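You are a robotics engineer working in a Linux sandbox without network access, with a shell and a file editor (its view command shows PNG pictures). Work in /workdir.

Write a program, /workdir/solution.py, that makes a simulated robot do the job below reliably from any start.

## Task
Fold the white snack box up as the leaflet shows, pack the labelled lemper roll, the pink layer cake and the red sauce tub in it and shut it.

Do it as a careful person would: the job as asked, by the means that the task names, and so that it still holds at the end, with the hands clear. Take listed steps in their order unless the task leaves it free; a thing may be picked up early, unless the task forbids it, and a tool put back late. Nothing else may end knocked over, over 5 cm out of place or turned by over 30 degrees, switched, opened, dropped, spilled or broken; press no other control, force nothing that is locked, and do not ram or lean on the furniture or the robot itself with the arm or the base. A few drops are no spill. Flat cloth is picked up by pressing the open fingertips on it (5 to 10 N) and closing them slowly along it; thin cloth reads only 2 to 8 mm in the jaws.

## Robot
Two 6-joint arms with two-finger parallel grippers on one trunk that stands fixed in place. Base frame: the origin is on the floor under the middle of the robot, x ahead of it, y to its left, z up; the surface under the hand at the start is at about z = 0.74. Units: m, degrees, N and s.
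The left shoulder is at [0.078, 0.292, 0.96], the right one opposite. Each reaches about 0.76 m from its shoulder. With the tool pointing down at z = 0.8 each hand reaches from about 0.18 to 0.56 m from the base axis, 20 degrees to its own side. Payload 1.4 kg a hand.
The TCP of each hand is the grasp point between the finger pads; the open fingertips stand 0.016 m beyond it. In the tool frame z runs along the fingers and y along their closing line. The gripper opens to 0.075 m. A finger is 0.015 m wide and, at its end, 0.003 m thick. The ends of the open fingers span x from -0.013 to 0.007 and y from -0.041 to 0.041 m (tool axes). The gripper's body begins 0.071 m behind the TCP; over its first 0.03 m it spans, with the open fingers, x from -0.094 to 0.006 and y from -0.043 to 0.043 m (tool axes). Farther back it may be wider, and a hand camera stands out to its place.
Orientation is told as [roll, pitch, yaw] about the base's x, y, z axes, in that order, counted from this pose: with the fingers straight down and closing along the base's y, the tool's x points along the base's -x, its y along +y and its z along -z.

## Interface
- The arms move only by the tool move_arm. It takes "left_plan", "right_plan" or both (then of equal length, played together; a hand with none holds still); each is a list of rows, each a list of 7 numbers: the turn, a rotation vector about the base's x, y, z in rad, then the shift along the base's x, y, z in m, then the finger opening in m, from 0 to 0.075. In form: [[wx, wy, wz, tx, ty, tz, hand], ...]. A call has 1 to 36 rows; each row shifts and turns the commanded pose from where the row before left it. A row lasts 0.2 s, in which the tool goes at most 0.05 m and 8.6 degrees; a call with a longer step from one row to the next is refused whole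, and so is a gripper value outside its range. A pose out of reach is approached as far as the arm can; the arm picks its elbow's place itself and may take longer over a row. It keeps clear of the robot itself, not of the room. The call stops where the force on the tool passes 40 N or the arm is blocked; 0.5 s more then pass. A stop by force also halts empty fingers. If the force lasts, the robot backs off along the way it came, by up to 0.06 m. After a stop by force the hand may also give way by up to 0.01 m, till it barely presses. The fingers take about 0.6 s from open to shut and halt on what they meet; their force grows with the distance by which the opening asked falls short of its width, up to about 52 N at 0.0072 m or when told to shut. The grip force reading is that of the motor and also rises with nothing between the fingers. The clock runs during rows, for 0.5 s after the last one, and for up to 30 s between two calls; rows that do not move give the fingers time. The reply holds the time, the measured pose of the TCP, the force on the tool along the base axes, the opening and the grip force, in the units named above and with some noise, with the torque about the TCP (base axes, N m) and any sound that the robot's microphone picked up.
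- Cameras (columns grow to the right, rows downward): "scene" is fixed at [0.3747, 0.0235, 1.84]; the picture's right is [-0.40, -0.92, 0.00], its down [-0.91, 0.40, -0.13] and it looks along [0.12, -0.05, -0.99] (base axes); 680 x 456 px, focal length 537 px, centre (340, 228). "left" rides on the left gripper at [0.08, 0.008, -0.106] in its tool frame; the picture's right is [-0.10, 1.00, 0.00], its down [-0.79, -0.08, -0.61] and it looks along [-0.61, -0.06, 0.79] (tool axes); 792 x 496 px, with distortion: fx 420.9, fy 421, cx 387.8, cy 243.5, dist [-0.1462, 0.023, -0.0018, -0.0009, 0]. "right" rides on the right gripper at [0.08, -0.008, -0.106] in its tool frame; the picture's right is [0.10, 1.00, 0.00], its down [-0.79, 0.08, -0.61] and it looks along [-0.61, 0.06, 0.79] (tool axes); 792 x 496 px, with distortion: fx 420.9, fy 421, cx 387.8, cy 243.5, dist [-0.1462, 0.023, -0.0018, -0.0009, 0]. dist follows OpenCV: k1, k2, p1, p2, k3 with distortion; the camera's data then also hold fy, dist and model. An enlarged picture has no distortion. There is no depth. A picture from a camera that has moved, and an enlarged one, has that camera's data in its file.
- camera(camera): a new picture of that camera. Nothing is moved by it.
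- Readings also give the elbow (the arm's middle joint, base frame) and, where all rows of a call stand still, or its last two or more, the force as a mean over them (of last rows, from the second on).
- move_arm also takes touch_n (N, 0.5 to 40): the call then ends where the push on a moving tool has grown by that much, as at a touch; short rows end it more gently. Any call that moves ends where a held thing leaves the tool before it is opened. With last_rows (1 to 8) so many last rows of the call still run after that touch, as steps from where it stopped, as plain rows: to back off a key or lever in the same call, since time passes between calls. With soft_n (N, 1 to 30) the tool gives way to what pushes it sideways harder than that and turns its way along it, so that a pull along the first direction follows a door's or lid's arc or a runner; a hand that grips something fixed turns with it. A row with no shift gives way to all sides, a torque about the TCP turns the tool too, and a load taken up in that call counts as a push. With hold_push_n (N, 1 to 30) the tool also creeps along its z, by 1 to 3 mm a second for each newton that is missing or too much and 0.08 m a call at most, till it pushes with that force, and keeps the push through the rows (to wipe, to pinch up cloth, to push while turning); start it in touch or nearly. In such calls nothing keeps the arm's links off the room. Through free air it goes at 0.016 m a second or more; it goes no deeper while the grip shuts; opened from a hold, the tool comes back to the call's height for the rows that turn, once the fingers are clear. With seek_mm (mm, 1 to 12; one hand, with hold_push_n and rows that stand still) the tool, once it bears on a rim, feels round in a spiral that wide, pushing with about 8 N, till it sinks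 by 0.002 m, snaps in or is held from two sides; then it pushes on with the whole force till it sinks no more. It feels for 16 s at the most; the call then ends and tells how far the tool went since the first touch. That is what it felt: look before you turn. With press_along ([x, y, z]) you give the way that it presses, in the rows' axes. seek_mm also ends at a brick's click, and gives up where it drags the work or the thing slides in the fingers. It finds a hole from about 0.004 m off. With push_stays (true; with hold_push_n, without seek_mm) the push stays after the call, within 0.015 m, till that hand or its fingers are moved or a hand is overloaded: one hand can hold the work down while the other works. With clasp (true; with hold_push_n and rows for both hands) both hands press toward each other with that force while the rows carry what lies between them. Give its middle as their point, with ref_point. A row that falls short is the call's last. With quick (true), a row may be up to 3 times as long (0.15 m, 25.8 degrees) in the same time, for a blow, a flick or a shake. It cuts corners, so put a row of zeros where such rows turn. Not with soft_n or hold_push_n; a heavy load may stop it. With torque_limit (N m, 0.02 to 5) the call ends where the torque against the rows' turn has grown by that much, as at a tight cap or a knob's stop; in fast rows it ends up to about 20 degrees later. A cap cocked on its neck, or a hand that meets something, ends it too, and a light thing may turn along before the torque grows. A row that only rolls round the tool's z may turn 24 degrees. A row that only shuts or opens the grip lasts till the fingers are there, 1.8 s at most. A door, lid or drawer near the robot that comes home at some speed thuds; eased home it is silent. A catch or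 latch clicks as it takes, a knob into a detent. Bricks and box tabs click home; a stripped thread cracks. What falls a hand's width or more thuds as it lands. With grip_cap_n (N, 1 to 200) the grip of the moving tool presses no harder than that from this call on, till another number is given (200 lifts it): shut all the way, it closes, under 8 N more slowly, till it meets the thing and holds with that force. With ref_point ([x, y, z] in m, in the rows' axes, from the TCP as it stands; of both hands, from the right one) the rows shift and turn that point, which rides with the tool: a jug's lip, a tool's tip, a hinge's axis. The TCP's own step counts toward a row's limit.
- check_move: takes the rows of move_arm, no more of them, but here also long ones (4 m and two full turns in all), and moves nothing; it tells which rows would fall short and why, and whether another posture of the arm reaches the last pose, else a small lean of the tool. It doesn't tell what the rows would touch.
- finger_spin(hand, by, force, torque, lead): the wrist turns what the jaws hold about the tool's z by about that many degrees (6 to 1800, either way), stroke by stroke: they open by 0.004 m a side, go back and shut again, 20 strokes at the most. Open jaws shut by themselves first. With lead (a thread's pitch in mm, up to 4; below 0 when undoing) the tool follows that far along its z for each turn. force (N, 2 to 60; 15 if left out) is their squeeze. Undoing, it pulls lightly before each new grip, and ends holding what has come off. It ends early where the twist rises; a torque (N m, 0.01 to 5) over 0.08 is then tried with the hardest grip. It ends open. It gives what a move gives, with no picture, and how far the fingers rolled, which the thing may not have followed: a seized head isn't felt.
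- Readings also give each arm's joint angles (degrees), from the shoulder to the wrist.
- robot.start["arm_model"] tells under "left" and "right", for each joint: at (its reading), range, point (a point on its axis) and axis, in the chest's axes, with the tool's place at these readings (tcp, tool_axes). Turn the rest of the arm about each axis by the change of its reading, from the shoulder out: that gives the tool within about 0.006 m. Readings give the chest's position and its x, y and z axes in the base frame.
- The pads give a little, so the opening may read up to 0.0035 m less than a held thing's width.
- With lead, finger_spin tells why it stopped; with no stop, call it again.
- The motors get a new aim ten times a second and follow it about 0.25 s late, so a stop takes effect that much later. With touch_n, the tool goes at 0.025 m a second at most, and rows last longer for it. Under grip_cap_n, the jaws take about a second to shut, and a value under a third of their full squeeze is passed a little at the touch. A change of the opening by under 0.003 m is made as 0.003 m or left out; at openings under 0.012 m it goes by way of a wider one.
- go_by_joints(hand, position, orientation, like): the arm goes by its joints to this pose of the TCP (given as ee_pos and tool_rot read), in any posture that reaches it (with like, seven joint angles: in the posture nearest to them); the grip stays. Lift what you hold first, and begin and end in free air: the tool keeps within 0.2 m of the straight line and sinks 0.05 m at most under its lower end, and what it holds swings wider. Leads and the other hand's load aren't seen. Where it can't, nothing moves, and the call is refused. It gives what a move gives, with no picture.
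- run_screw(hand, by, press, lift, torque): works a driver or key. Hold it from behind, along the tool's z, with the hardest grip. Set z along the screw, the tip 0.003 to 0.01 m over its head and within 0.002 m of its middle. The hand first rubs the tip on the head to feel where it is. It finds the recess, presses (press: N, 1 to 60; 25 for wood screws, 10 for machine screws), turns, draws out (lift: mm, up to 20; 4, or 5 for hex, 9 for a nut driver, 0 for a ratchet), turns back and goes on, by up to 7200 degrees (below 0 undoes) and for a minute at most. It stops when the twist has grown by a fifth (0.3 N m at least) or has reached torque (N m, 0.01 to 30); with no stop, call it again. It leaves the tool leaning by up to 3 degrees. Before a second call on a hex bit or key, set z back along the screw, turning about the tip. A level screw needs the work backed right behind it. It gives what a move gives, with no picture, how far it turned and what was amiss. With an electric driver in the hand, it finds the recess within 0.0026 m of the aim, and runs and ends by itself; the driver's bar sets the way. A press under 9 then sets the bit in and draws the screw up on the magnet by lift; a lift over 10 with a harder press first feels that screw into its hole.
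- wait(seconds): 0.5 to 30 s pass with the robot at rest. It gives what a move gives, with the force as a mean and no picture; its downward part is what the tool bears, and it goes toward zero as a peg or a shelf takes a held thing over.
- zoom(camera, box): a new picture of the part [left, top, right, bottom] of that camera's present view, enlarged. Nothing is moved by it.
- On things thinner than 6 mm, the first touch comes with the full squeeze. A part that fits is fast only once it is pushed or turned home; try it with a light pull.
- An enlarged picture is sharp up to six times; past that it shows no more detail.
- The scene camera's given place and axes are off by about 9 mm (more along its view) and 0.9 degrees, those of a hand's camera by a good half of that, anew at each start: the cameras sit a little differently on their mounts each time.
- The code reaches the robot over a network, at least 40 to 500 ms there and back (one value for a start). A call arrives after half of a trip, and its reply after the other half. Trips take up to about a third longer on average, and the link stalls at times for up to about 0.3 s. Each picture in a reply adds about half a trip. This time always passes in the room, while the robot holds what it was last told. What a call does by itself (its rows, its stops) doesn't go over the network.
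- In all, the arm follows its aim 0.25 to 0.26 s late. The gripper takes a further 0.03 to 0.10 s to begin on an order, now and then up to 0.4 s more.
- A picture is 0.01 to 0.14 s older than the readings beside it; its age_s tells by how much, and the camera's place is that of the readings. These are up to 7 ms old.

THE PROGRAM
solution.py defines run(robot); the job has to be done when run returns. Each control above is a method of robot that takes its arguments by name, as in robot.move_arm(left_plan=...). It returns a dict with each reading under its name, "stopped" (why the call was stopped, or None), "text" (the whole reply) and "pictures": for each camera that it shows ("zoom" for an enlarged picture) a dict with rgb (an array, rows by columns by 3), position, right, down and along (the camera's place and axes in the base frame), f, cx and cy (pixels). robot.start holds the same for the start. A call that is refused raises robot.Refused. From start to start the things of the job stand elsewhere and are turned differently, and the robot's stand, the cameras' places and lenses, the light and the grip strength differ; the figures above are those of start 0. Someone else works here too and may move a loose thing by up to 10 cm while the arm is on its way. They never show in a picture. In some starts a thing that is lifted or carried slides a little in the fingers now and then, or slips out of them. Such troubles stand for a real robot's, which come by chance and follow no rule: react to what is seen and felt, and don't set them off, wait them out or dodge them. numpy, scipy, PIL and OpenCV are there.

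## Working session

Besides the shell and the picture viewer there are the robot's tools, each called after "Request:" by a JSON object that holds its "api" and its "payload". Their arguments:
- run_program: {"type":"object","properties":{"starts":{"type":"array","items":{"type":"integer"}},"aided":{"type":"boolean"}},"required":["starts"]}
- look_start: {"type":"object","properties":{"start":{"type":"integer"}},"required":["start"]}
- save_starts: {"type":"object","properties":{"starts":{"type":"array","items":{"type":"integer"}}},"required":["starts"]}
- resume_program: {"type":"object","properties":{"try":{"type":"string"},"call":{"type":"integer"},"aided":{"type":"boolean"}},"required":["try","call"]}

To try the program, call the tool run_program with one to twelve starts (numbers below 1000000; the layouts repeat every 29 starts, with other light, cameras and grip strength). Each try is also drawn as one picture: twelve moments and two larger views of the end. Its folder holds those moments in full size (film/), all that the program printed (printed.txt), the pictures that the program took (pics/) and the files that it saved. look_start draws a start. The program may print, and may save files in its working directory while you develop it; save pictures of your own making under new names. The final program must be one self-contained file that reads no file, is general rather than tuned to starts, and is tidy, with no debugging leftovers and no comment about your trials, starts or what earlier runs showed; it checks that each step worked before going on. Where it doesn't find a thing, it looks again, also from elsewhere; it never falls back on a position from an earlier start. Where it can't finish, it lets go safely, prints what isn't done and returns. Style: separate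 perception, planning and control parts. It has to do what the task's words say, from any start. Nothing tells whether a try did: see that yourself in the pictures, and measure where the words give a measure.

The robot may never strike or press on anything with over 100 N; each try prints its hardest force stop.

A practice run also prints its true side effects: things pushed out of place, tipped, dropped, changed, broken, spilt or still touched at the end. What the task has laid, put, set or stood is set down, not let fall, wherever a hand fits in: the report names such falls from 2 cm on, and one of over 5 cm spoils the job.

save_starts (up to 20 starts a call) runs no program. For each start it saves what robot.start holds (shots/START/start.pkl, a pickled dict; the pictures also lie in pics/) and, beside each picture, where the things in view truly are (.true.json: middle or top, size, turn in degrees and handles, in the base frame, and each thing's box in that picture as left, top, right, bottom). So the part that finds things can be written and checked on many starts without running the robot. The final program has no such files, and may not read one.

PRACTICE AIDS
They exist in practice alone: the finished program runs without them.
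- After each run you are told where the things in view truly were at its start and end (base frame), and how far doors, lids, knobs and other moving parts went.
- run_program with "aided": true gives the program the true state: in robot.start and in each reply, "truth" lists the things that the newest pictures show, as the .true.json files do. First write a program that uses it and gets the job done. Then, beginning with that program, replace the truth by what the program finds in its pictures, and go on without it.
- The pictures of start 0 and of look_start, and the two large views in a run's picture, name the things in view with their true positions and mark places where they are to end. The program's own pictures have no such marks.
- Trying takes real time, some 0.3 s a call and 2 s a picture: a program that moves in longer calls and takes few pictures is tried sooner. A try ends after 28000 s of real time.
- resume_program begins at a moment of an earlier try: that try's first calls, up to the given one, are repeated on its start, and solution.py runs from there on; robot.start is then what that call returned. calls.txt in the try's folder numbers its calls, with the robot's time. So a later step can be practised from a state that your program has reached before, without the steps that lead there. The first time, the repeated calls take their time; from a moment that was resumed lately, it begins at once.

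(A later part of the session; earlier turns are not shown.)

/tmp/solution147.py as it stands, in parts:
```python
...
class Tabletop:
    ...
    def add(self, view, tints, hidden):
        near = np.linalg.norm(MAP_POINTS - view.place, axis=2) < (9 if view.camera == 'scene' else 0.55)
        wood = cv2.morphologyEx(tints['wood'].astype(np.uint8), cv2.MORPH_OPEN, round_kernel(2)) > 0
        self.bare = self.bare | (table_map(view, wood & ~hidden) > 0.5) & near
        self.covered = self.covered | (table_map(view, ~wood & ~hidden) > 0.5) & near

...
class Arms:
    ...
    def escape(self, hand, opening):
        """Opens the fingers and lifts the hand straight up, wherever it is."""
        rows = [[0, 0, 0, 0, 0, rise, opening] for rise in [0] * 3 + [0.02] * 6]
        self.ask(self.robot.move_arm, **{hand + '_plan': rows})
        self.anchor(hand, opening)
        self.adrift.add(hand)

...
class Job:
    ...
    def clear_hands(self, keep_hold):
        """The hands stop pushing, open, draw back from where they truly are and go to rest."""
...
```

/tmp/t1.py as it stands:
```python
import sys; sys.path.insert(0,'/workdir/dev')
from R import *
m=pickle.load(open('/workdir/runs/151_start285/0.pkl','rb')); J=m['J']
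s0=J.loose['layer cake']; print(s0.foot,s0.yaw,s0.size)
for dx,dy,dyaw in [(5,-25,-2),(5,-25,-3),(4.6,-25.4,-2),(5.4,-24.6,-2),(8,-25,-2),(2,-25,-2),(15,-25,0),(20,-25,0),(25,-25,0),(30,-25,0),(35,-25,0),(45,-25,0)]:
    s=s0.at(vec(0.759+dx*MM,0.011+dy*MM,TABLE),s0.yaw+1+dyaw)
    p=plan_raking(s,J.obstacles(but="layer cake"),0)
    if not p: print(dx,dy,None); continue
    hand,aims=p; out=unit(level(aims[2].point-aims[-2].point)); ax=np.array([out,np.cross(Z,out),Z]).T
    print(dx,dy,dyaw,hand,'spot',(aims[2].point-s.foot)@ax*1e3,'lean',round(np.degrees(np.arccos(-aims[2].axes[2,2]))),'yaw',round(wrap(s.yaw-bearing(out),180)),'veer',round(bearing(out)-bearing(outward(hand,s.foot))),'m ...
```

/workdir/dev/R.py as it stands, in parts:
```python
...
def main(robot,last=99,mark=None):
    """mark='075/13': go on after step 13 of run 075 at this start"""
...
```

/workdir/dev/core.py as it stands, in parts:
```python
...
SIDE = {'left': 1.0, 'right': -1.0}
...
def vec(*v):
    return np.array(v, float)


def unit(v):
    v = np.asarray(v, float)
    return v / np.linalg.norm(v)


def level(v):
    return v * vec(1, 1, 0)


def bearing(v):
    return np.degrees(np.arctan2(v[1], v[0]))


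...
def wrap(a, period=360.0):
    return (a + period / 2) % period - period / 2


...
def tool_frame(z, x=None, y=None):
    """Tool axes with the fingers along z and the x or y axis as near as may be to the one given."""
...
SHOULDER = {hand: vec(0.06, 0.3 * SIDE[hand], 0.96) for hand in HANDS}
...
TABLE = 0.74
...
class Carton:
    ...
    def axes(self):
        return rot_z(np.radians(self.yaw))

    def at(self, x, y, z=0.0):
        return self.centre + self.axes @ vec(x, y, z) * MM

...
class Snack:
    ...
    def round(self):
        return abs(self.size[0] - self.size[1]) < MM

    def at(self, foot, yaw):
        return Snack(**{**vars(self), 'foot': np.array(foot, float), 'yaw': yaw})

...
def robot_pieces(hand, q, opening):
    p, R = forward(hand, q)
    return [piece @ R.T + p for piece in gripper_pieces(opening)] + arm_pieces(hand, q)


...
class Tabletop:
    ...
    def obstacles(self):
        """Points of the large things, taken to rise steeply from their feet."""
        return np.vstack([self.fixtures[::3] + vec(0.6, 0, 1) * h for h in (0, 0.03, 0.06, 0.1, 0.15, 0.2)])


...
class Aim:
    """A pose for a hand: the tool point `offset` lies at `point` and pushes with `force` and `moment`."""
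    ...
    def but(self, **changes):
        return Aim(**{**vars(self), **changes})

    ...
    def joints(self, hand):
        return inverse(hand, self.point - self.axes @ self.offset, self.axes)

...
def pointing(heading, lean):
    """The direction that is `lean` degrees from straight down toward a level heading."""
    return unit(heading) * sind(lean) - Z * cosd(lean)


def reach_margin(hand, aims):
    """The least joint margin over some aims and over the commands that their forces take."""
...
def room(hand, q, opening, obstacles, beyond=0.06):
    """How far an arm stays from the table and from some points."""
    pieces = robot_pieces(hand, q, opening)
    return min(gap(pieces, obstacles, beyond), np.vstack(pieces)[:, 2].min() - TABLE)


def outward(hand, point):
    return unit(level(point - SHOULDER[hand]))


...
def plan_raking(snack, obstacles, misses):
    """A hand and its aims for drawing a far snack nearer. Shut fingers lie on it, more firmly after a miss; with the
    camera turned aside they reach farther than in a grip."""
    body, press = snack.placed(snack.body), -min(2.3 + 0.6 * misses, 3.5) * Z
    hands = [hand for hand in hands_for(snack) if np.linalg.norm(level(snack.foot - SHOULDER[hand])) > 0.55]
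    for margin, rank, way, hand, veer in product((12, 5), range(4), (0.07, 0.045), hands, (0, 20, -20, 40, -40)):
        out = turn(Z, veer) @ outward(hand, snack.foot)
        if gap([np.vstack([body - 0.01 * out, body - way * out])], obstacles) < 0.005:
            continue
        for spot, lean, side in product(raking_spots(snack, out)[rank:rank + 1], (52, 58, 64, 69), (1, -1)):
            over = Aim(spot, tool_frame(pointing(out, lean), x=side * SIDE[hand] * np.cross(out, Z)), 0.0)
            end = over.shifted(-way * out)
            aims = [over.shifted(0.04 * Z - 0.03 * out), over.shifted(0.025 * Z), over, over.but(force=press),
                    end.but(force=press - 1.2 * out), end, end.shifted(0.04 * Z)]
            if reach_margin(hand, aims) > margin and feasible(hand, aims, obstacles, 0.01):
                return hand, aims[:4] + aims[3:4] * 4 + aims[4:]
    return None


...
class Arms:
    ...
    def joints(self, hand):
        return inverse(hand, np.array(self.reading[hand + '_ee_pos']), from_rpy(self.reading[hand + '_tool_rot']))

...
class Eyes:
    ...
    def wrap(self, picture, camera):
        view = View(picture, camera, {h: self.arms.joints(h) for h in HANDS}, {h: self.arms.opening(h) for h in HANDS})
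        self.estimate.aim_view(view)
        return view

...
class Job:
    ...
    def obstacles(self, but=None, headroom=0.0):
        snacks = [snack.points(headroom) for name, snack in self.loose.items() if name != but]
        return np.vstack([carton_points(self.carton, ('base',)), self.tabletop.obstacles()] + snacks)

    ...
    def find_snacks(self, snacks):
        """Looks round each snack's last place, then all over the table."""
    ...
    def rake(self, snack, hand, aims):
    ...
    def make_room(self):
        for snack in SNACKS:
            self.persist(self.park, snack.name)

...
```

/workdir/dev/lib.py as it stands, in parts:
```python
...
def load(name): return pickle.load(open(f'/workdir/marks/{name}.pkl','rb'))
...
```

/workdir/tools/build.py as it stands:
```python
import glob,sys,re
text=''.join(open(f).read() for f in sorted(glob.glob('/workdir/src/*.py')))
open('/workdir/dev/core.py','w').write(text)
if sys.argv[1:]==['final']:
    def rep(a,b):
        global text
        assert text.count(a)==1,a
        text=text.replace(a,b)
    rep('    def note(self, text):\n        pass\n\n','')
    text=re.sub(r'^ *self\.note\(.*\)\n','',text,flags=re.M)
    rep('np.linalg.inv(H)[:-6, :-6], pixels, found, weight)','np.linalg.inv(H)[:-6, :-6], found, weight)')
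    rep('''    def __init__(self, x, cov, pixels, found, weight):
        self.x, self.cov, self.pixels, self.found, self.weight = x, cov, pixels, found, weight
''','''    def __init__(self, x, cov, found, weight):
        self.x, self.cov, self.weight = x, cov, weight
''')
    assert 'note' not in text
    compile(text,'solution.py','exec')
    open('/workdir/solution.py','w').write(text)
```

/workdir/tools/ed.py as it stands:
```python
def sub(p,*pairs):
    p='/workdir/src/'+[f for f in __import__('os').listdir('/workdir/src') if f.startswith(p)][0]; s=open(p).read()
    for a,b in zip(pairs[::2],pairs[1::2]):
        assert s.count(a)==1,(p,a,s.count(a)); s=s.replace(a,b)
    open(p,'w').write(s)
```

```bash
cd /workdir && grep -n "^def room" -A14 dev/core.py; grep -n "^def robot_pieces" -B22 -A16 dev/core.py; cat >> /tmp/t1.py <<'EOF'
s=s0.at(vec(0.774,-0.014,TABLE),s0.yaw); hand='right'; out=outward(hand,s.foot); ob=J.obstacles(but="layer cake")
for lean in (58,64,67,70,73,76):
  for side in (1,-1):
    for d in np.arange(0.70,0.80,0.002):
        a=Aim(level(SHOULDER[hand])+d*out+(TABLE+0.022)*Z,tool_frame(pointing(out,lean),x=side*SIDE[hand]*np.cross(out,Z)),0.0)
        if reach_margin(hand,[a,a.but(force=-2.3*Z)])<5: break
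        last=a
    print(lean,side,round(d,3),'low',round(1e3*(min(p[:,2].min() for p in robot_pieces(hand,last.joints(hand),0.0))-TABLE)),'room',round(1e3*room(hand,last.joints(hand),0.0,ob,0.01)))
EOF
python3 /tmp/t1.py | tail -12
```

```text
1072:def room(hand, q, opening, obstacles, beyond=0.06):
1073-    """How far an arm stays from the table and from some points."""
1074-    pieces = robot_pieces(hand, q, opening)
1075-    return min(gap(pieces, obstacles, beyond), np.vstack(pieces)[:, 2].min() - TABLE)
1076-
1077-
1078-def outward(hand, point):
1079-    return unit(level(point - SHOULDER[hand]))
1080-
1081-
1082-def plan_travel(hand, start, goal, obstacles, wanted=0.02):
1083-    """The aims of a way through free air: the first one that keeps clear, else the clearest."""
1084-    def raised(aim, height):
1085-        options = [aim.shifted(height * Z - back * outward(hand, aim.point))
1086-                   for back in (0, 0.04, 0.08, 0.12)]
393-CAMERA_MOUNT = [rod(vec(-20, 0, -125), vec(85, 0, -118), 7), cuboid((72, 106), (-24, 24), (-136, -102))]
394-
395-
396-def gripper_pieces(opening):
397-    """The gripper's pieces in the tool frame (m): fingers, palm, camera."""
398-    fingers = [(piece + vec(0, opening / MM / 2, 0)) * vec(1, s, 1) for piece in FINGER for s in (1, -1)]
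399-    return [piece * MM for piece in fingers + PALM + CAMERA_MOUNT]
400-
401-
402-def slider_piece(opening, hand):
403-    """The plate that carries one finger and reaches across the hand camera's view."""
404-    ends = (vec(-38, 24) + opening / MM / 2) * SIDE[hand]
405-    return cuboid((-20, 12), ends, (-80, -66)) * MM
406-
407-
408-def arm_pieces(hand, q):
409-    """Wrist motor, wrist, forearm and upper arm in the base frame."""
410-    _, _, joints, axes = arm_links(hand, q)
411-    motor = rod(joints[4] - 0.035 * SIDE[hand] * axes[4], joints[4] + 0.098 * SIDE[hand] * axes[4], 0.036)
412-    return [motor] + [rod(joints[i], joints[i + 1], 0.048) for i in (3, 2, 1)]
413-
414-
415:def robot_pieces(hand, q, opening):
416-    p, R = forward(hand, q)
417-    return [piece @ R.T + p for piece in gripper_pieces(opening)] + arm_pieces(hand, q)
418-
419-
420-# ----------------------------------------------------------------------------
421-# Perception
422-# ----------------------------------------------------------------------------
423-class View:
424-    """A picture and the camera that took it."""
425-
426-    def __init__(self, picture, camera, joints, openings):
427-        self.camera, self.joints, self.openings = camera, dict(joints), dict(openings)
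428-        self.rgb = np.asarray(picture['rgb'])
429-        self.place = np.array(picture['position'], float)
430-        u, _, vt = np.linalg.svd(np.column_stack([picture['right'], picture['down'], picture['along']]))
431-        self.axes = u @ vt
58 1 0.746 low 20 room 10
58 -1 0.746 low 20 room 10
64 1 0.756 low 15 room 10
64 -1 0.756 low 15 room 10
67 1 0.758 low 10 room 7
67 -1 0.758 low 10 room 10
70 1 0.76 low 5 room 3
70 -1 0.76 low 5 room 5
73 1 0.762 low 0 room -1
73 -1 0.762 low 0 room 0
76 1 0.762 low -5 room -6
76 -1 0.762 low -5 room -5
```

```bash
cd /workdir && python3 - <<'EOF'
import sys; sys.path.insert(0,'tools')
from ed import sub
sub('d','(52, 58, 64, 69), (1, -1)):','(52, 58, 64), (1, -1)):')
EOF
python3 tools/build.py; cat > solution.py <<'EOF'
import sys,os; sys.path.insert(0,'/workdir/dev')
from R import *
Job.lay_out=lambda self:self.make_room()
def run(robot): main(robot,last=1,mark='151/0')
EOF
```

```text
(no output)
```

Request:
{"api": "resume_program", "payload": {"try": "151_start285", "call": 100, "aided": true}}

```text
start 285: the program ran to its end; ended at 240 s after 56 calls; force stops 0; side effects: none; picture: runs/153_start285/film.png
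truly, at the start (base frame, m): white snack box middle [0.46, -0.228, 0.741], turned -72.0 degrees; labelled lemper roll middle [0.509, 0.155, 0.757], turned 0.0 degrees; white snack box inside top [0.464, -0.226, 0.743], turned -72.0 degrees; pink layer cake middle [0.685, 0.034, 0.751], turned -47.0 degrees; red sauce tub middle [0.491, -0.54, 0.753], turned 104.0 degrees; white snack box front wall middle [0.371, -0.257, 0.741], turned to 0.0 degrees (shut 90.0, open 0.0); white snack box right front ear middle [0.41, -0.373, 0.741], turned to -0.0 degrees (shut 90.0, open 0.0); white snack box left front ear middle [0.334, -0.14, 0.741], turned to -0.0 degrees (shut 90.0, open 0.0); white snack box right outer wall middle [0.501, -0.352, 0.741], turned to 0.0 degrees (shut 90.0, open 0.0); white snack box right wall top middle [0.512, -0.386, 0.741], turned to 0.0 degrees (shut 90.0, open 0.0); white snack box left outer wall middle [0.42, -0.103, 0.741], turned to 0.0 degrees (shut 90.0, open 0.0); white snack box right inner wall middle [0.523, -0.42, 0.741], turned to 0.0 degrees (shut 90.0, open 0.0); white snack box left wall top middle [0.409, -0.069, 0.741], turned to 0.0 degrees (shut 90.0, open 0.0); white snack box back wall middle [0.55, -0.199, 0.741], turned to -0.0 degrees (shut 90.0, open 0.0); white snack box right back ear middle [0.586, -0.316, 0.741], turned to 0.0 degrees (shut 90.0, open 0.0); white snack box left inner wall middle [0.398, -0.035, 0.741], turned to 0.0 degrees (shut 90.0, open 0.0)
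truly, at the end (base frame, m): white snack box middle [0.46, -0.228, 0.741], turned -72.0 degrees; labelled lemper roll middle [0.56, 0.348, 0.757], turned 6.0 degrees; white snack box inside top [0.464, -0.226, 0.743], turned -72.0 degrees; pink layer cake middle [0.35, 0.378, 0.751], turned 73.0 degrees; red sauce tub middle [0.491, -0.54, 0.753], turned 104.0 degrees; white snack box left front ear middle [0.334, -0.14, 0.741], turned to -0.0 degrees (shut 90.0, open 0.0); white snack box left outer wall middle [0.42, -0.103, 0.741], turned to 0.0 degrees (shut 90.0, open 0.0); white snack box left wall top middle [0.409, -0.069, 0.741], turned to 0.0 degrees (shut 90.0, open 0.0); white snack box front wall middle [0.371, -0.257, 0.741], turned to 0.0 degrees (shut 90.0, open 0.0); white snack box left inner wall middle [0.398, -0.035, 0.741], turned to 0.0 degrees (shut 90.0, open 0.0); white snack box left back ear middle [0.511, -0.083, 0.741], turned to 0.0 degrees (shut 90.0, open 0.0); white snack box back wall middle [0.55, -0.199, 0.741], turned to -0.0 degrees (shut 90.0, open 0.0); white snack box right front ear middle [0.41, -0.373, 0.741], turned to -0.0 degrees (shut 90.0, open 0.0); white snack box right outer wall middle [0.501, -0.352, 0.741], turned to 0.0 degrees (shut 90.0, open 0.0); white snack box left lid wing middle [0.604, -0.064, 0.741], turned to 0.0 degrees (shut 90.0, open 0.0); white snack box right wall top middle [0.512, -0.386, 0.741], turned to 0.0 degrees (shut 90.0, open 0.0)
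truly, parts that move: white snack box front wall turns from 90 (shut) to 0 (open) degrees: 0 at the start, 0 to 0 on the way, 0 at the end; white snack box right front ear turns from 90 (shut) to 0 (open) degrees: -0 at the start, -0 to -0 on the way, -0 at the end; white snack box left front ear turns from 90 (shut) to 0 (open) degrees: -0 at the start, -0 to -0 on the way, -0 at the end; white snack box right outer wall turns from 90 (shut) to 0 (open) degrees: 0 at the start, 0 to 0 on the way, 0 at the end; white snack box right wall top turns from 90 (shut) to 0 (open) degrees: 0 at the start, 0 to 0 on the way, 0 at the end; white snack box left outer wall turns from 90 (shut) to 0 (open) degrees: 0 at the start, 0 to 0 on the way, 0 at the end; white snack box right inner wall turns from 90 (shut) to 0 (open) degrees: 0 at the start, 0 to 0 on the way, 0 at the end; white snack box left wall top turns from 90 (shut) to 0 (open) degrees: 0 at the start, 0 to 0 on the way, 0 at the end
ok | setbacks 0 | lid=-0.0 flap=-0.0?
```

```bash
cd /workdir && cut -c1-200 runs/153_start285/log.txt
```

```text
== 1 lay the blank out
[1s 0.83 w178][2s 0.85 w384]#38 snacks [0.78] roll at [560 348] err(18,-19,2) z0 tilt0 cake at [759  11] err(13,-24,-1) z0 tilt0  tub at [ 491 -540] err(-14,-13,0) z0 tilt0 open [75.0, 75.0]
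[3s 0.83 w178][4s 0.86 w384]#41 snacks [0.87] cake at [759  11] err(5,-25,-3) z0 tilt0 open [75.0, 75.0]
#43 seen 0.84 open [75.0, 12.3]
#45 set down raked cake at [693 -12] err(61,4,-4) z0 tilt0 open [75.0, 0.4]
#47 snacks [0.85] cake at [693 -12] err(5,-23,-1) z0 tilt0 open [75.0, 75.0]
#49 seen 0.84 open [0.4, 75.0]
#51 set down raked cake at [652  30] err(46,-64,-1) z0 tilt0 open [0.4, 75.0]
#53 snacks [0.85] cake at [652  30] err(6,-22,-3) z0 tilt0 open [75.0, 75.0]
#55 seen 0.79 open [15.2, 75.0]
#57 set down raked cake at [593  52] err(62,-43,-2) z0 tilt0 open [0.4, 75.0]
#59 snacks [0.87] cake at [593  52] err(7,-20,-2) z0 tilt0 open [74.8, 75.0]
#61 seen 0.80 open [74.8, 75.0]
#63 seen 0.72 cake at [593  52] err(3,-17,-2) z0 tilt0 open [74.8, 75.0]
  NOTE 66 stopped in row 10 (left hand): the held thing left the tool; the commanded pose is now the measured one
#67 gripped cake at [592  50] err(6,-17,-2) z0 tilt0 open [53.2, 75.0]
#68 has force 4.6 share 0.40 open [53.2, 75.0]
#70 has force 4.4 share 0.42 cake at [351 379] err(247,-346,55) z14 tilt1 open [53.2, 75.0]
#72 set down cake at [349 377] err(249,-344,55) z0 tilt1 open [53.2, 75.0]
#76 snacks [0.92] cake at [350 378] err(20,-13,0) z0 tilt0 open [75.0, 75.0]
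[5s 0.83 w179][6s 0.85 w388]#88 snacks [0.94]  tub at [ 491 -540] err(-14,-12,0) z0 tilt0 open [75.0, 75.0]
MARK 1 call 88 t=239
END ok | 
```

```bash
cd /workdir && cat > solution.py <<'EOF'
import sys,os; sys.path.insert(0,'/workdir/dev')
from R import *
import core, inspect
src=inspect.getsource(core.plan_raking).replace('> 0.55]','> 0.3]').replace('(0.07, 0.045)','(0.04,)')
exec(src,vars(core))
spots=core.raking_spots
def lay(self):
    for name in ('lemper roll','sauce tub'):
        for k in (-1,-1,1):
            core.raking_spots=lambda s,o:[spots(s,o)[k]]
            self.find_snacks([self.loose[name]]); s=self.loose[name]
            p=core.plan_raking(s,self.obstacles(but=name),0)
            if not p: print(name,'no plan'); continue
            hand,aims=p; out=unit(level(aims[2].point-aims[-2].point)); ax=np.array([out,np.cross(Z,out),Z]).T
            print('PLAN',name,hand,'spot',(aims[2].point-s.foot)@ax*1e3,'lean',round(np.degrees(np.arccos(-aims[2].axes[2,2]))),'yaw',round(wrap(s.yaw-bearing(out),180)))
            self.rake(s,*p)
Job.lay_out=lay
def run(robot): main(robot,last=1)
EOF
grep -h "roll at" runs/145_*/log.txt | grep "^\[" | head -0; for d in runs/14[4-6]_*; do [ -f $d/log.txt ] && echo $d $(grep -m1 "snacks" $d/log.txt | grep -o "\(roll\|cake\| tub\) at \[[^]]*\]"); done; ls runs | tail -5
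```

```text
runs/144_start322
runs/145_start351
runs/145_start352
runs/145_start353
runs/145_start358
runs/145_start372
runs/145_start380
runs/145_start381
runs/145_start401
runs/145_start409
runs/145_start410
runs/145_start430
runs/145_start459
runs/146_start313
runs/146_start324
runs/146_start353
runs/146_start380
runs/146_start401
runs/146_start438
runs/146_start439
runs/146_start488
149_start285
150_start285
151_start285
152_start285
153_start285
```

```bash
cd /workdir && python3 - <<'EOF'
import json,glob,numpy as np
for k in range(29):
    f=glob.glob(f'shots/{k}/pics/*scene*.true.json')
    if not f: continue
    t=json.load(open(f[0])); t=t if isinstance(t,list) else t.get('things',t)
    o=''
    for x in t:
        if any(w in x['name'] for w in ('roll','cake','tub')):
            c=np.array(x['centre'][:2]); d=min(np.linalg.norm(c-(0.06,s*0.3)) for s in (1,-1)); o+=' %s(%d,%d)d%d'%(x['name'][-4:],*(c*1e3),d*1e3)
    print(k,o)
EOF
```

```text
0  roll(337,284)d277 cake(568,293)d508  tub(408,-314)d348
1  roll(362,315)d302 cake(500,241)d443  tub(418,-350)d361
2  roll(627,177)d580 cake(351,270)d292  tub(540,-434)d498
3  roll(460,319)d400 cake(229,192)d200  tub(331,-390)d285
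4  roll(506,130)d477 cake(650,200)d598  tub(350,-476)d339
5  roll(243,81)d285 cake(246,202)d210  tub(401,-572)d436
6  roll(406,290)d346 cake(533,129)d502  tub(543,-484)d516
7  roll(441,279)d381 cake(597,166)d553  tub(382,-372)d329
8  roll(389,161)d357 cake(448,78)d447  tub(282,-449)d267
9  roll(585,109)d558 cake(334,120)d327  tub(531,-428)d488
10  roll(246,284)d186 cake(537,332)d478  tub(280,-288)d220
11  roll(706,162)d660 cake(440,250)d383  tub(369,-499)d367
12  roll(492,176)d449 cake(258,75)d299  tub(314,-521)d336
13  roll(569,79)d554 cake(422,215)d371  tub(399,-620)d466
14  roll(306,317)d246 cake(443,348)d385  tub(418,-270)d359
15  roll(416,283)d356 cake(549,203)d498  tub(404,-402)d358
16  roll(491,357)d434 cake(540,252)d482  tub(473,-343)d415
17  roll(681,54)d667 cake(430,71)d435  tub(403,-547)d422
18  roll(655,149)d613 cake(425,73)d429  tub(441,-605)d488
19  roll(371,224)d320 cake(586,263)d527  tub(553,-323)d493
20  roll(552,339)d493 cake(463,274)d403  tub(489,-520)d482
21  roll(508,186)d462 cake(301,123)d299  tub(302,-483)d303
22  roll(301,141)d288 cake(562,156)d522  tub(539,-519)d526
23  roll(455,276)d395 cake(618,223)d563  tub(487,-347)d429
24  roll(509,155)d471 cake(685,35)d678  tub(491,-540)d493
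25  roll(486,326)d426 cake(287,323)d228  tub(307,-234)d255
26  roll(442,226)d389 cake(619,158)d576  tub(482,-462)d452
27  roll(467,205)d417 cake(490,307)d430  tub(527,-486)d502
28  roll(538,311)d478 cake(326,187)d289  tub(518,-384)d465
```

```bash
cd /workdir && sed -i "s/for name in ('lemper roll','sauce tub'):/for name in ('lemper roll',):/" solution.py && python3 -c "print(301%29,307%29,308%29)"
```

```text
11 17 18
```

Request:
{"api": "run_program", "payload": {"starts": [301,307,308], "aided": true}}

```text
start 301: the program ran to its end; ended at 89 s after 45 calls; force stops 0; side effects: none; picture: runs/154_start301/film.png
truly, at the start (base frame, m): white snack box middle [0.472, -0.197, 0.741], turned -94.0 degrees; labelled lemper roll middle [0.706, 0.162, 0.757], turned 50.0 degrees; white snack box inside top [0.476, -0.197, 0.743], turned -94.0 degrees; pink layer cake middle [0.44, 0.25, 0.751], turned 176.0 degrees; red sauce tub middle [0.369, -0.499, 0.753], turned -14.0 degrees; white snack box front wall middle [0.379, -0.19, 0.741], turned to 0.0 degrees (shut 90.0, open 0.0); white snack box left front ear middle [0.389, -0.068, 0.741], turned to -0.0 degrees (shut 90.0, open 0.0); white snack box right front ear middle [0.371, -0.312, 0.741], turned to -0.0 degrees (shut 90.0, open 0.0); white snack box left inner wall middle [0.487, 0.005, 0.741], turned to 0.0 degrees (shut 90.0, open 0.0); white snack box left wall top middle [0.485, -0.03, 0.741], turned to 0.0 degrees (shut 90.0, open 0.0); white snack box left outer wall middle [0.482, -0.066, 0.741], turned to 0.0 degrees (shut 90.0, open 0.0); white snack box right outer wall middle [0.462, -0.327, 0.741], turned to 0.0 degrees (shut 90.0, open 0.0); white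 snack box right wall top middle [0.46, -0.363, 0.741], turned to 0.0 degrees (shut 90.0, open 0.0); white snack box back wall middle [0.566, -0.204, 0.741], turned to -0.0 degrees (shut 90.0, open 0.0); white snack box right inner wall middle [0.457, -0.398, 0.741], turned to 0.0 degrees (shut 90.0, open 0.0); white snack box left back ear middle [0.574, -0.081, 0.741], turned to 0.0 degrees (shut 90.0, open 0.0)
truly, at the end (base frame, m): white snack box middle [0.472, -0.197, 0.741], turned -94.0 degrees; labelled lemper roll middle [0.614, 0.171, 0.757], turned 51.0 degrees; white snack box inside top [0.476, -0.197, 0.743], turned -94.0 degrees; pink layer cake middle [0.44, 0.25, 0.751], turned 176.0 degrees; red sauce tub middle [0.369, -0.499, 0.753], turned -14.0 degrees; white snack box right front ear middle [0.371, -0.312, 0.741], turned to -0.0 degrees (shut 90.0, open 0.0); white snack box right inner wall middle [0.457, -0.398, 0.741], turned to 0.0 degrees (shut 90.0, open 0.0); white snack box right wall top middle [0.46, -0.363, 0.741], turned to 0.0 degrees (shut 90.0, open 0.0); white snack box right outer wall middle [0.462, -0.327, 0.741], turned to 0.0 degrees (shut 90.0, open 0.0); white snack box front wall middle [0.379, -0.19, 0.741], turned to 0.0 degrees (shut 90.0, open 0.0); white snack box right back ear middle [0.555, -0.326, 0.741], turned to 0.0 degrees (shut 90.0, open 0.0); white snack box back wall middle [0.566, -0.204, 0.741], turned to -0.0 degrees (shut 90.0, open 0.0); white snack box left front ear middle [0.389, -0.068, 0.741], turned to -0.0 degrees (shut 90.0, open 0.0); white snack box right lid wing middle [0.651, -0.322, 0.741], turned to 0.0 degrees (shut 90.0, open 0.0); white snack box left outer wall middle [0.482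, -0.066, 0.741], turned to 0.0 degrees (shut 90.0, open 0.0)
truly, parts that move: white snack box front wall turns from 90 (shut) to 0 (open) degrees: 0 at the start, 0 to 0 on the way, 0 at the end; white snack box left front ear turns from 90 (shut) to 0 (open) degrees: -0 at the start, -0 to -0 on the way, -0 at the end; white snack box right front ear turns from 90 (shut) to 0 (open) degrees: -0 at the start, -0 to -0 on the way, -0 at the end; white snack box left inner wall turns from 90 (shut) to 0 (open) degrees: 0 at the start, 0 to 0 on the way, 0 at the end; white snack box left wall top turns from 90 (shut) to 0 (open) degrees: 0 at the start, 0 to 0 on the way, 0 at the end; white snack box left outer wall turns from 90 (shut) to 0 (open) degrees: 0 at the start, 0 to 0 on the way, 0 at the end; white snack box right outer wall turns from 90 (shut) to 0 (open) degrees: 0 at the start, 0 to 0 on the way, 0 at the end; white snack box right wall top turns from 90 (shut) to 0 (open) degrees: 0 at the start, 0 to 0 on the way, 0 at the end
ok | setbacks 0 | lid=-0.0?

start 307: the program ran to its end; ended at 86 s after 45 calls; force stops 0; side effects: none; picture: runs/154_start307/film.png
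truly, at the start (base frame, m): white snack box middle [0.577, -0.238, 0.741], turned 130.0 degrees; labelled lemper roll middle [0.681, 0.054, 0.757], turned 83.0 degrees; white snack box inside top [0.574, -0.24, 0.743], turned 130.0 degrees; pink layer cake middle [0.43, 0.071, 0.751], turned -123.0 degrees; red sauce tub middle [0.403, -0.547, 0.753], turned -168.0 degrees; white snack box right lid wing middle [0.362, -0.273, 0.741], turned to 0.0 degrees (shut 90.0, open 0.0); white snack box right back ear middle [0.427, -0.203, 0.741], turned to 0.0 degrees (shut 90.0, open 0.0); white snack box lid middle [0.434, -0.358, 0.741], turned to -0.0 degrees (shut 90.0, open 0.0); white snack box tuck flap middle [0.366, -0.415, 0.741], turned to -0.0 degrees (shut 90.0, open 0.0); white snack box back wall middle [0.505, -0.298, 0.741], turned to -0.0 degrees (shut 90.0, open 0.0); white snack box right wall top middle [0.47, -0.11, 0.741], turned to 0.0 degrees (shut 90.0, open 0.0); white snack box right inner wall middle [0.447, -0.083, 0.741], turned to 0.0 degrees (shut 90.0, open 0.0); white snack box right outer wall middle [0.493, -0.137, 0.741], turned to 0.0 degrees (shut 90.0, open 0.0); white snack box left lid wing middle [0.505, -0.443, 0.741], turned to 0.0 degrees (shut 90.0, open 0.0); white snack box right front ear middle [0.569, -0.084, 0.741], turned to -0.0 degrees (shut 90.0, open 0.0); white snack box left back ear middle [0.585, -0.391, 0.741], turned to 0.0 degrees (shut 90.0, open 0.0)
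truly, at the end (base frame, m): white snack box middle [0.577, -0.238, 0.741], turned 130.0 degrees; labelled lemper roll middle [0.591, 0.081, 0.757], turned 80.0 degrees; white snack box inside top [0.574, -0.24, 0.743], turned 130.0 degrees; pink layer cake middle [0.43, 0.071, 0.751], turned -123.0 degrees; red sauce tub middle [0.403, -0.547, 0.753], turned -168.0 degrees; white snack box tuck flap middle [0.366, -0.415, 0.741], turned to -0.0 degrees (shut 90.0, open 0.0); white snack box right lid wing middle [0.362, -0.273, 0.741], turned to 0.0 degrees (shut 90.0, open 0.0); white snack box lid middle [0.434, -0.358, 0.741], turned to -0.0 degrees (shut 90.0, open 0.0); white snack box left lid wing middle [0.505, -0.443, 0.741], turned to 0.0 degrees (shut 90.0, open 0.0); white snack box right back ear middle [0.427, -0.203, 0.741], turned to 0.0 degrees (shut 90.0, open 0.0); white snack box back wall middle [0.505, -0.298, 0.741], turned to -0.0 degrees (shut 90.0, open 0.0); white snack box left back ear middle [0.585, -0.391, 0.741], turned to 0.0 degrees (shut 90.0, open 0.0); white snack box right outer wall middle [0.493, -0.137, 0.741], turned to 0.0 degrees (shut 90.0, open 0.0); white snack box right wall top middle [0.47, -0.11, 0.741], turned to 0.0 degrees (shut 90.0, open 0.0); white snack box right inner wall middle [0.447, -0.083, 0.741], turned to 0.0 degrees (shut 90.0, open 0.0); white snack box left outer wall middle [0.661, -0.338, 0.741], turned to 0.0 degrees (shut 90.0, open 0.0)
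truly, parts that move: white snack box right lid wing turns from 90 (shut) to 0 (open) degrees: 0 at the start, 0 to 0 on the way, 0 at the end; white snack box right back ear turns from 90 (shut) to 0 (open) degrees: 0 at the start, 0 to 0 on the way, 0 at the end; white snack box lid turns from 90 (shut) to 0 (open) degrees: -0 at the start, -0 to -0 on the way, -0 at the end; white snack box tuck flap turns from 90 (shut) to 0 (open) degrees: -0 at the start, -0 to -0 on the way, -0 at the end; white snack box back wall turns from 90 (shut) to 0 (open) degrees: -0 at the start, -0 to -0 on the way, -0 at the end; white snack box right wall top turns from 90 (shut) to 0 (open) degrees: 0 at the start, 0 to 0 on the way, 0 at the end; white snack box right inner wall turns from 90 (shut) to 0 (open) degrees: 0 at the start, 0 to 0 on the way, 0 at the end; white snack box right outer wall turns from 90 (shut) to 0 (open) degrees: 0 at the start, 0 to 0 on the way, 0 at the end
ok | setbacks 0 | lid=-0.0 flap=-0.0

start 308: the program ran to its end; ended at 96 s after 45 calls; force stops 0; side effects: none; picture: runs/154_start308/film.png
truly, at the start (base frame, m): white snack box middle [0.503, -0.262, 0.741], turned -8.0 degrees; labelled lemper roll middle [0.655, 0.149, 0.757], turned -122.0 degrees; white snack box inside top [0.503, -0.258, 0.743], turned -8.0 degrees; pink layer cake middle [0.425, 0.073, 0.751], turned -149.0 degrees; red sauce tub middle [0.441, -0.605, 0.753], turned -19.0 degrees; white snack box left inner wall middle [0.302, -0.233, 0.741], turned to 0.0 degrees (shut 90.0, open 0.0); white snack box left wall top middle [0.337, -0.238, 0.741], turned to 0.0 degrees (shut 90.0, open 0.0); white snack box left outer wall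 middle [0.373, -0.243, 0.741], turned to 0.0 degrees (shut 90.0, open 0.0); white snack box left front ear middle [0.368, -0.336, 0.741], turned to -0.0 degrees (shut 90.0, open 0.0); white snack box left back ear middle [0.394, -0.153, 0.741], turned to 0.0 degrees (shut 90.0, open 0.0); white snack box front wall middle [0.489, -0.354, 0.741], turned to 0.0 degrees (shut 90.0, open 0.0); white snack box left lid wing middle [0.419, -0.061, 0.741], turned to 0.0 degrees (shut 90.0, open 0.0); white snack box back wall middle [0.516, -0.168, 0.741], turned to -0.0 degrees (shut 90.0, open 0.0); white snack box lid middle [0.529, -0.077, 0.741], turned to -0.0 degrees (shut 90.0, open 0.0); white snack box right outer wall middle [0.632, -0.28, 0.741], turned to 0.0 degrees (shut 90.0, open 0.0); white snack box right front ear middle [0.611, -0.371, 0.741], turned to -0.0 degrees (shut 90.0, open 0.0)
truly, at the end (base frame, m): white snack box middle [0.503, -0.262, 0.741], turned -8.0 degrees; labelled lemper roll middle [0.586, 0.16, 0.757], turned -124.0 degrees; white snack box inside top [0.503, -0.258, 0.743], turned -8.0 degrees; pink layer cake middle [0.425, 0.073, 0.751], turned -149.0 degrees; red sauce tub middle [0.441, -0.605, 0.753], turned -19.0 degrees; white snack box left front ear middle [0.368, -0.336, 0.741], turned to -0.0 degrees (shut 90.0, open 0.0); white snack box left inner wall middle [0.302, -0.233, 0.741], turned to 0.0 degrees (shut 90.0, open 0.0); white snack box left wall top middle [0.337, -0.238, 0.741], turned to 0.0 degrees (shut 90.0, open 0.0); white snack box left outer wall middle [0.373, -0.243, 0.741], turned to 0.0 degrees (shut 90.0, open 0.0); white snack box front wall middle [0.489, -0.354, 0.741], turned to 0.0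 degrees (shut 90.0, open 0.0); white snack box left back ear middle [0.394, -0.153, 0.741], turned to 0.0 degrees (shut 90.0, open 0.0); white snack box back wall middle [0.516, -0.168, 0.741], turned to -0.0 degrees (shut 90.0, open 0.0); white snack box right front ear middle [0.611, -0.371, 0.741], turned to -0.0 degrees (shut 90.0, open 0.0); white snack box left lid wing middle [0.419, -0.061, 0.741], turned to 0.0 degrees (shut 90.0, open 0.0); white snack box right outer wall middle [0.632, -0.28, 0.741], turned to 0.0 degrees (shut 90.0, open 0.0)
truly, parts that move: white snack box left inner wall turns from 90 (shut) to 0 (open) degrees: 0 at the start, 0 to 0 on the way, 0 at the end; white snack box left wall top turns from 90 (shut) to 0 (open) degrees: 0 at the start, 0 to 0 on the way, 0 at the end; white snack box left outer wall turns from 90 (shut) to 0 (open) degrees: 0 at the start, 0 to 0 on the way, 0 at the end; white snack box left front ear turns from 90 (shut) to 0 (open) degrees: -0 at the start, -0 to -0 on the way, -0 at the end; white snack box left back ear turns from 90 (shut) to 0 (open) degrees: 0 at the start, 0 to 0 on the way, 0 at the end; white snack box front wall turns from 90 (shut) to 0 (open) degrees: 0 at the start, 0 to 0 on the way, 0 at the end; white snack box left lid wing turns from 90 (shut) to 0 (open) degrees: 0 at the start, 0 to 0 on the way, 0 at the end; white snack box back wall turns from 90 (shut) to 0 (open) degrees: -0 at the start, -0 to -0 on the way, -0 at the end
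ok | setbacks 0 | lid=-0.0? flap=-0.0?
```

```bash
cd /workdir && for d in runs/154_*; do echo $d; cut -c1-200 $d/log.txt | grep -v "^\[1s\|MARK\|^=="; done
```

```text
runs/154_start301
side 1
#27 snacks [0.81] roll at [706 162] err(-11,-9,-0) z0 tilt0 open [75.1, 75.1]
PLAN lemper roll left spot [ 0.  0. 34.] lean 52 yaw 63
#29 seen 0.77 open [0.0, 75.1]
#30 set down raked roll at [680 165] err(11,-12,1) z0 tilt0 open [0.0, 75.1]
#32 snacks [0.8] roll at [680 165] err(-12,-9,-0) z0 tilt0 open [74.8, 75.1]
#33 snacks [0.8] roll at [680 165] err(-12,-9,-0) z0 tilt0 open [74.8, 75.1]
PLAN lemper roll left spot [ 0.  0. 34.] lean 52 yaw 64
#35 seen 0.77 open [0.0, 75.1]
#36 set down raked roll at [647 168] err(17,-11,2) z0 tilt0 open [0.0, 75.1]
#38 snacks [0.8] roll at [647 168] err(-12,-8,1) z0 tilt0 open [74.8, 75.1]
#39 snacks [0.79] roll at [647 168] err(-11,-8,2) z0 tilt0 open [74.8, 75.1]
PLAN lemper roll left spot [16.2 -0.  34. ] lean 52 yaw 68
#41 seen 0.78 open [0.0, 75.1]
#42 set down raked roll at [614 171] err(17,-10,2) z0 tilt0 open [0.0, 75.1]
#44 snacks [0.79] roll at [614 171] err(-11,-9,1) z0 tilt0 open [75.1, 75.1]
END ok | 
runs/154_start307
side 1
#27 snacks [0.8] roll at [681  54] err(-8,6,2) z0 tilt0 open [75.1, 75.1]
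PLAN lemper roll left spot [ 0.  0. 34.] lean 52 yaw -73
#29 seen 0.74 open [0.0, 75.1]
#30 set down raked roll at [653  61] err(16,1,6) z0 tilt0 open [0.0, 75.1]
#32 snacks [0.79] roll at [653  61] err(-8,6,1) z0 tilt0 open [75.1, 75.1]
#33 snacks [0.8] roll at [653  61] err(-8,6,0) z0 tilt0 open [75.1, 75.1]
PLAN lemper roll left spot [ 0.  0. 34.] lean 52 yaw -76
#35 seen 0.75 open [0.0, 75.1]
#36 set down raked roll at [621  72] err(20,-3,4) z0 tilt0 open [0.0, 75.1]
#38 snacks [0.8] roll at [621  72] err(-8,5,2) z0 tilt0 open [75.1, 75.1]
#39 snacks [0.79] roll at [621  72] err(-8,4,2) z0 tilt0 open [75.1, 75.1]
PLAN lemper roll left spot [15.5 -0.  34. ] lean 52 yaw -75
#41 seen 0.76 open [0.0, 75.1]
#42 set down raked roll at [591  81] err(19,-3,3) z0 tilt0 open [0.0, 75.1]
#44 snacks [0.81] roll at [591  81] err(-9,5,2) z0 tilt0 open [74.8, 75.1]
END ok | 
runs/154_start308
side -1
#27 snacks [0.89] roll at [655 149] err(-6,-3,-1) z0 tilt0 open [75.1, 75.1]
PLAN lemper roll left spot [ 0.  0. 34.] lean 52 yaw 72
#29 seen 0.92 open [0.0, 75.1]
#30 set down raked roll at [648 151] err(-1,-6,-1) z0 tilt0 open [0.0, 75.1]
#32 snacks [0.89] roll at [648 151] err(-6,-3,2) z0 tilt0 open [75.1, 75.1]
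#33 snacks [0.89] roll at [648 151] err(-6,-4,0) z0 tilt0 open [75.1, 75.1]
PLAN lemper roll left spot [ 0.  0. 34.] lean 52 yaw 73
#35 seen 0.92 open [0.0, 75.1]
#36 set down raked roll at [619 155] err(23,-9,0) z0 tilt0 open [0.0, 75.1]
#38 snacks [0.89] roll at [619 155] err(-6,-3,2) z0 tilt0 open [75.1, 75.1]
#39 snacks [0.89] roll at [619 155] err(-5,-3,0) z0 tilt0 open [75.1, 75.1]
PLAN lemper roll left spot [15.6  0.  34. ] lean 52 yaw 73
#41 seen 0.91 open [0.0, 75.1]
#42 set down raked roll at [586 160] err(27,-9,5) z0 tilt0 open [0.0, 75.1]
#44 snacks [0.87] roll at [586 160] err(-6,-2,0) z0 tilt0 open [75.1, 75.1]
END ok | 
```

```bash
cd /workdir && python3 - <<'EOF'
import sys; sys.path.insert(0,'tools')
from ed import sub
sub('g','''            self.clear_hands(keep_hold=False)
        except Setback:
''','''            self.clear_hands(keep_hold=False)
        except Exception:
''')
EOF
python3 tools/build.py final; awk 'length>120{print FILENAME": "FNR}' solution.py; wc solution.py; diff dev/solution147.py solution.py; echo ---; grep -n "note(\|truth\|open(\|pickle\|/workdir\|print(" solution.py; echo ---; grep -n -i "trial\|earlier run\|start [0-9]\|debug\|todo\|tuned" solution.py; echo --- unused; python3 - <<'EOF'
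import ast,re
s=open('/workdir/solution.py').read(); t=ast.parse(s)
names=set()
for n in ast.walk(t):
    if isinstance(n,(ast.FunctionDef,ast.ClassDef)): names.add(n.name)
for n in t.body:
    if isinstance(n,ast.Assign):
        for x in ast.walk(n):
            if isinstance(x,ast.Name) and isinstance(x.ctx,ast.Store): names.add(x.id)
    if isinstance(n,(ast.Import,ast.ImportFrom)):
        for a in n.names: names.add(a.asname or a.name)
print([n for n in names if len(re.findall(r'\b%s\b'%re.escape(n),s))<2])
EOF
head -30 solution.py
```

```text
  2785  16304 137490 solution.py
1739,1742c1739,1751
< def plan_raking(snack, obstacles):
<     """A hand and its aims for drawing a far snack nearer. Shut fingers lie on its far edge; with the camera turned
<     aside they reach farther than in a grip."""
<     body = snack.placed(snack.body)
---
> def raking_spots(snack, out):
>     """Places for the fingertips on a snack that is drawn against `out`: its far edge, then its top, but not so near
>     to the front that it would tip over."""
>     edge = ((snack.placed(snack.body) - snack.foot) @ out).max()
>     half = min(edge, *snack.size[:2] / 2 / (abs(turn(Z, -snack.yaw) @ out)[:2] + 1e-9))
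>     return [snack.foot + beyond * out + snack.size[2] * Z for beyond in (edge + 0.004, half / 2, 0, -half / 2)
>             if half + beyond > 0.65 * snack.size[2]]
> 
> 
> def plan_raking(snack, obstacles, misses):
>     """A hand and its aims for drawing a far snack nearer. Shut fingers lie on it, more firmly after a miss; with the
>     camera turned aside they reach farther than in a grip."""
>     body, press = snack.placed(snack.body), -min(2.3 + 0.6 * misses, 3.5) * Z
1744c1753
<     for way, hand, veer in product((0.07, 0.045), hands, (0, 20, -20, 40, -40)):
---
>     for margin, rank, way, hand, veer in product((12, 5), range(4), (0.07, 0.045), hands, (0, 20, -20, 40, -40)):
1748,1751c1757,1758
<         edge = snack.foot + (((body - snack.foot) @ out).max() + 0.004) * out + snack.size[2] * Z
<         for lean, side in product((52, 58, 64), (1, -1)):
<             axes = tool_frame(pointing(out, lean), x=side * SIDE[hand] * np.cross(out, Z))
<             over = Aim(edge, axes, 0.0)
---
>         for spot, lean, side in product(raking_spots(snack, out)[rank:rank + 1], (52, 58, 64), (1, -1)):
>             over = Aim(spot, tool_frame(pointing(out, lean), x=side * SIDE[hand] * np.cross(out, Z)), 0.0)
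1753,1756c1760,1763
<             aims = [over.shifted(0.04 * Z - 0.03 * out), over.shifted(0.025 * Z), over, over.but(force=-2.3 * Z),
<                     end.but(force=-2.3 * Z - 1.2 * out), end, end.shifted(0.04 * Z)]
<             if reach_margin(hand, aims) > 12 and feasible(hand, aims, obstacles, 0.01):
<                 return hand, aims
---
>             aims = [over.shifted(0.04 * Z - 0.03 * out), over.shifted(0.025 * Z), over, over.but(force=press),
>                     end.but(force=press - 1.2 * out), end, end.shifted(0.04 * Z)]
>             if reach_margin(hand, aims) > margin and feasible(hand, aims, obstacles, 0.01):
>                 return hand, aims[:4] + aims[3:4] * 4 + aims[4:]
2067c2074
<         except Setback:
---
>         except Exception:
2239a2247
>         self.missed.append(snack.foot)
2332c2340
<             raking = may_rake and not easy and plan_raking(snack, self.obstacles(but=snack.name))
---
>             raking = may_rake and not easy and plan_raking(snack, self.obstacles(but=snack.name), self.misses(snack))
---
2066:                print('Trying again: %s.' % setback)
2782:            print('Gave up: %s. Not done: %s.' % (trouble, '; '.join(name for name, _ in steps[index:])))
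2785:    print('The box is folded, packed and shut.')
---
908:                score, trial = max(((gain(pose + move * step), pose + move * step) for move in moves),
912:                best, pose = score, trial
--- unused
[]
"""Folds the snack box from its flat blank, packs the lemper roll, the layer cake and the sauce tub, and shuts it.

The parts, in this order: models of the arms, the carton and the snacks; perception, which fits these models to
pictures; planning, which makes strokes of poses and forces; control, which plays them on the soft arms; and the job,
which strings the steps together, checks each one and repeats it after a setback.
"""
import re
from functools import partial
from itertools import islice, product

import numpy as np
import cv2
from scipy.spatial import ConvexHull, cKDTree
from scipy.spatial.transform import Rotation

# ----------------------------------------------------------------------------
# Geometry
# ----------------------------------------------------------------------------
MM = 0.001
X, Y, Z = np.eye(3)
HANDS = ('left', 'right')
SIDE = {'left': 1.0, 'right': -1.0}
OTHER = {'left': 'right', 'right': 'left'}
TOOL_DOWN = np.diag([-1.0, 1.0, -1.0])


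def vec(*v):
    return np.array(v, float)
```

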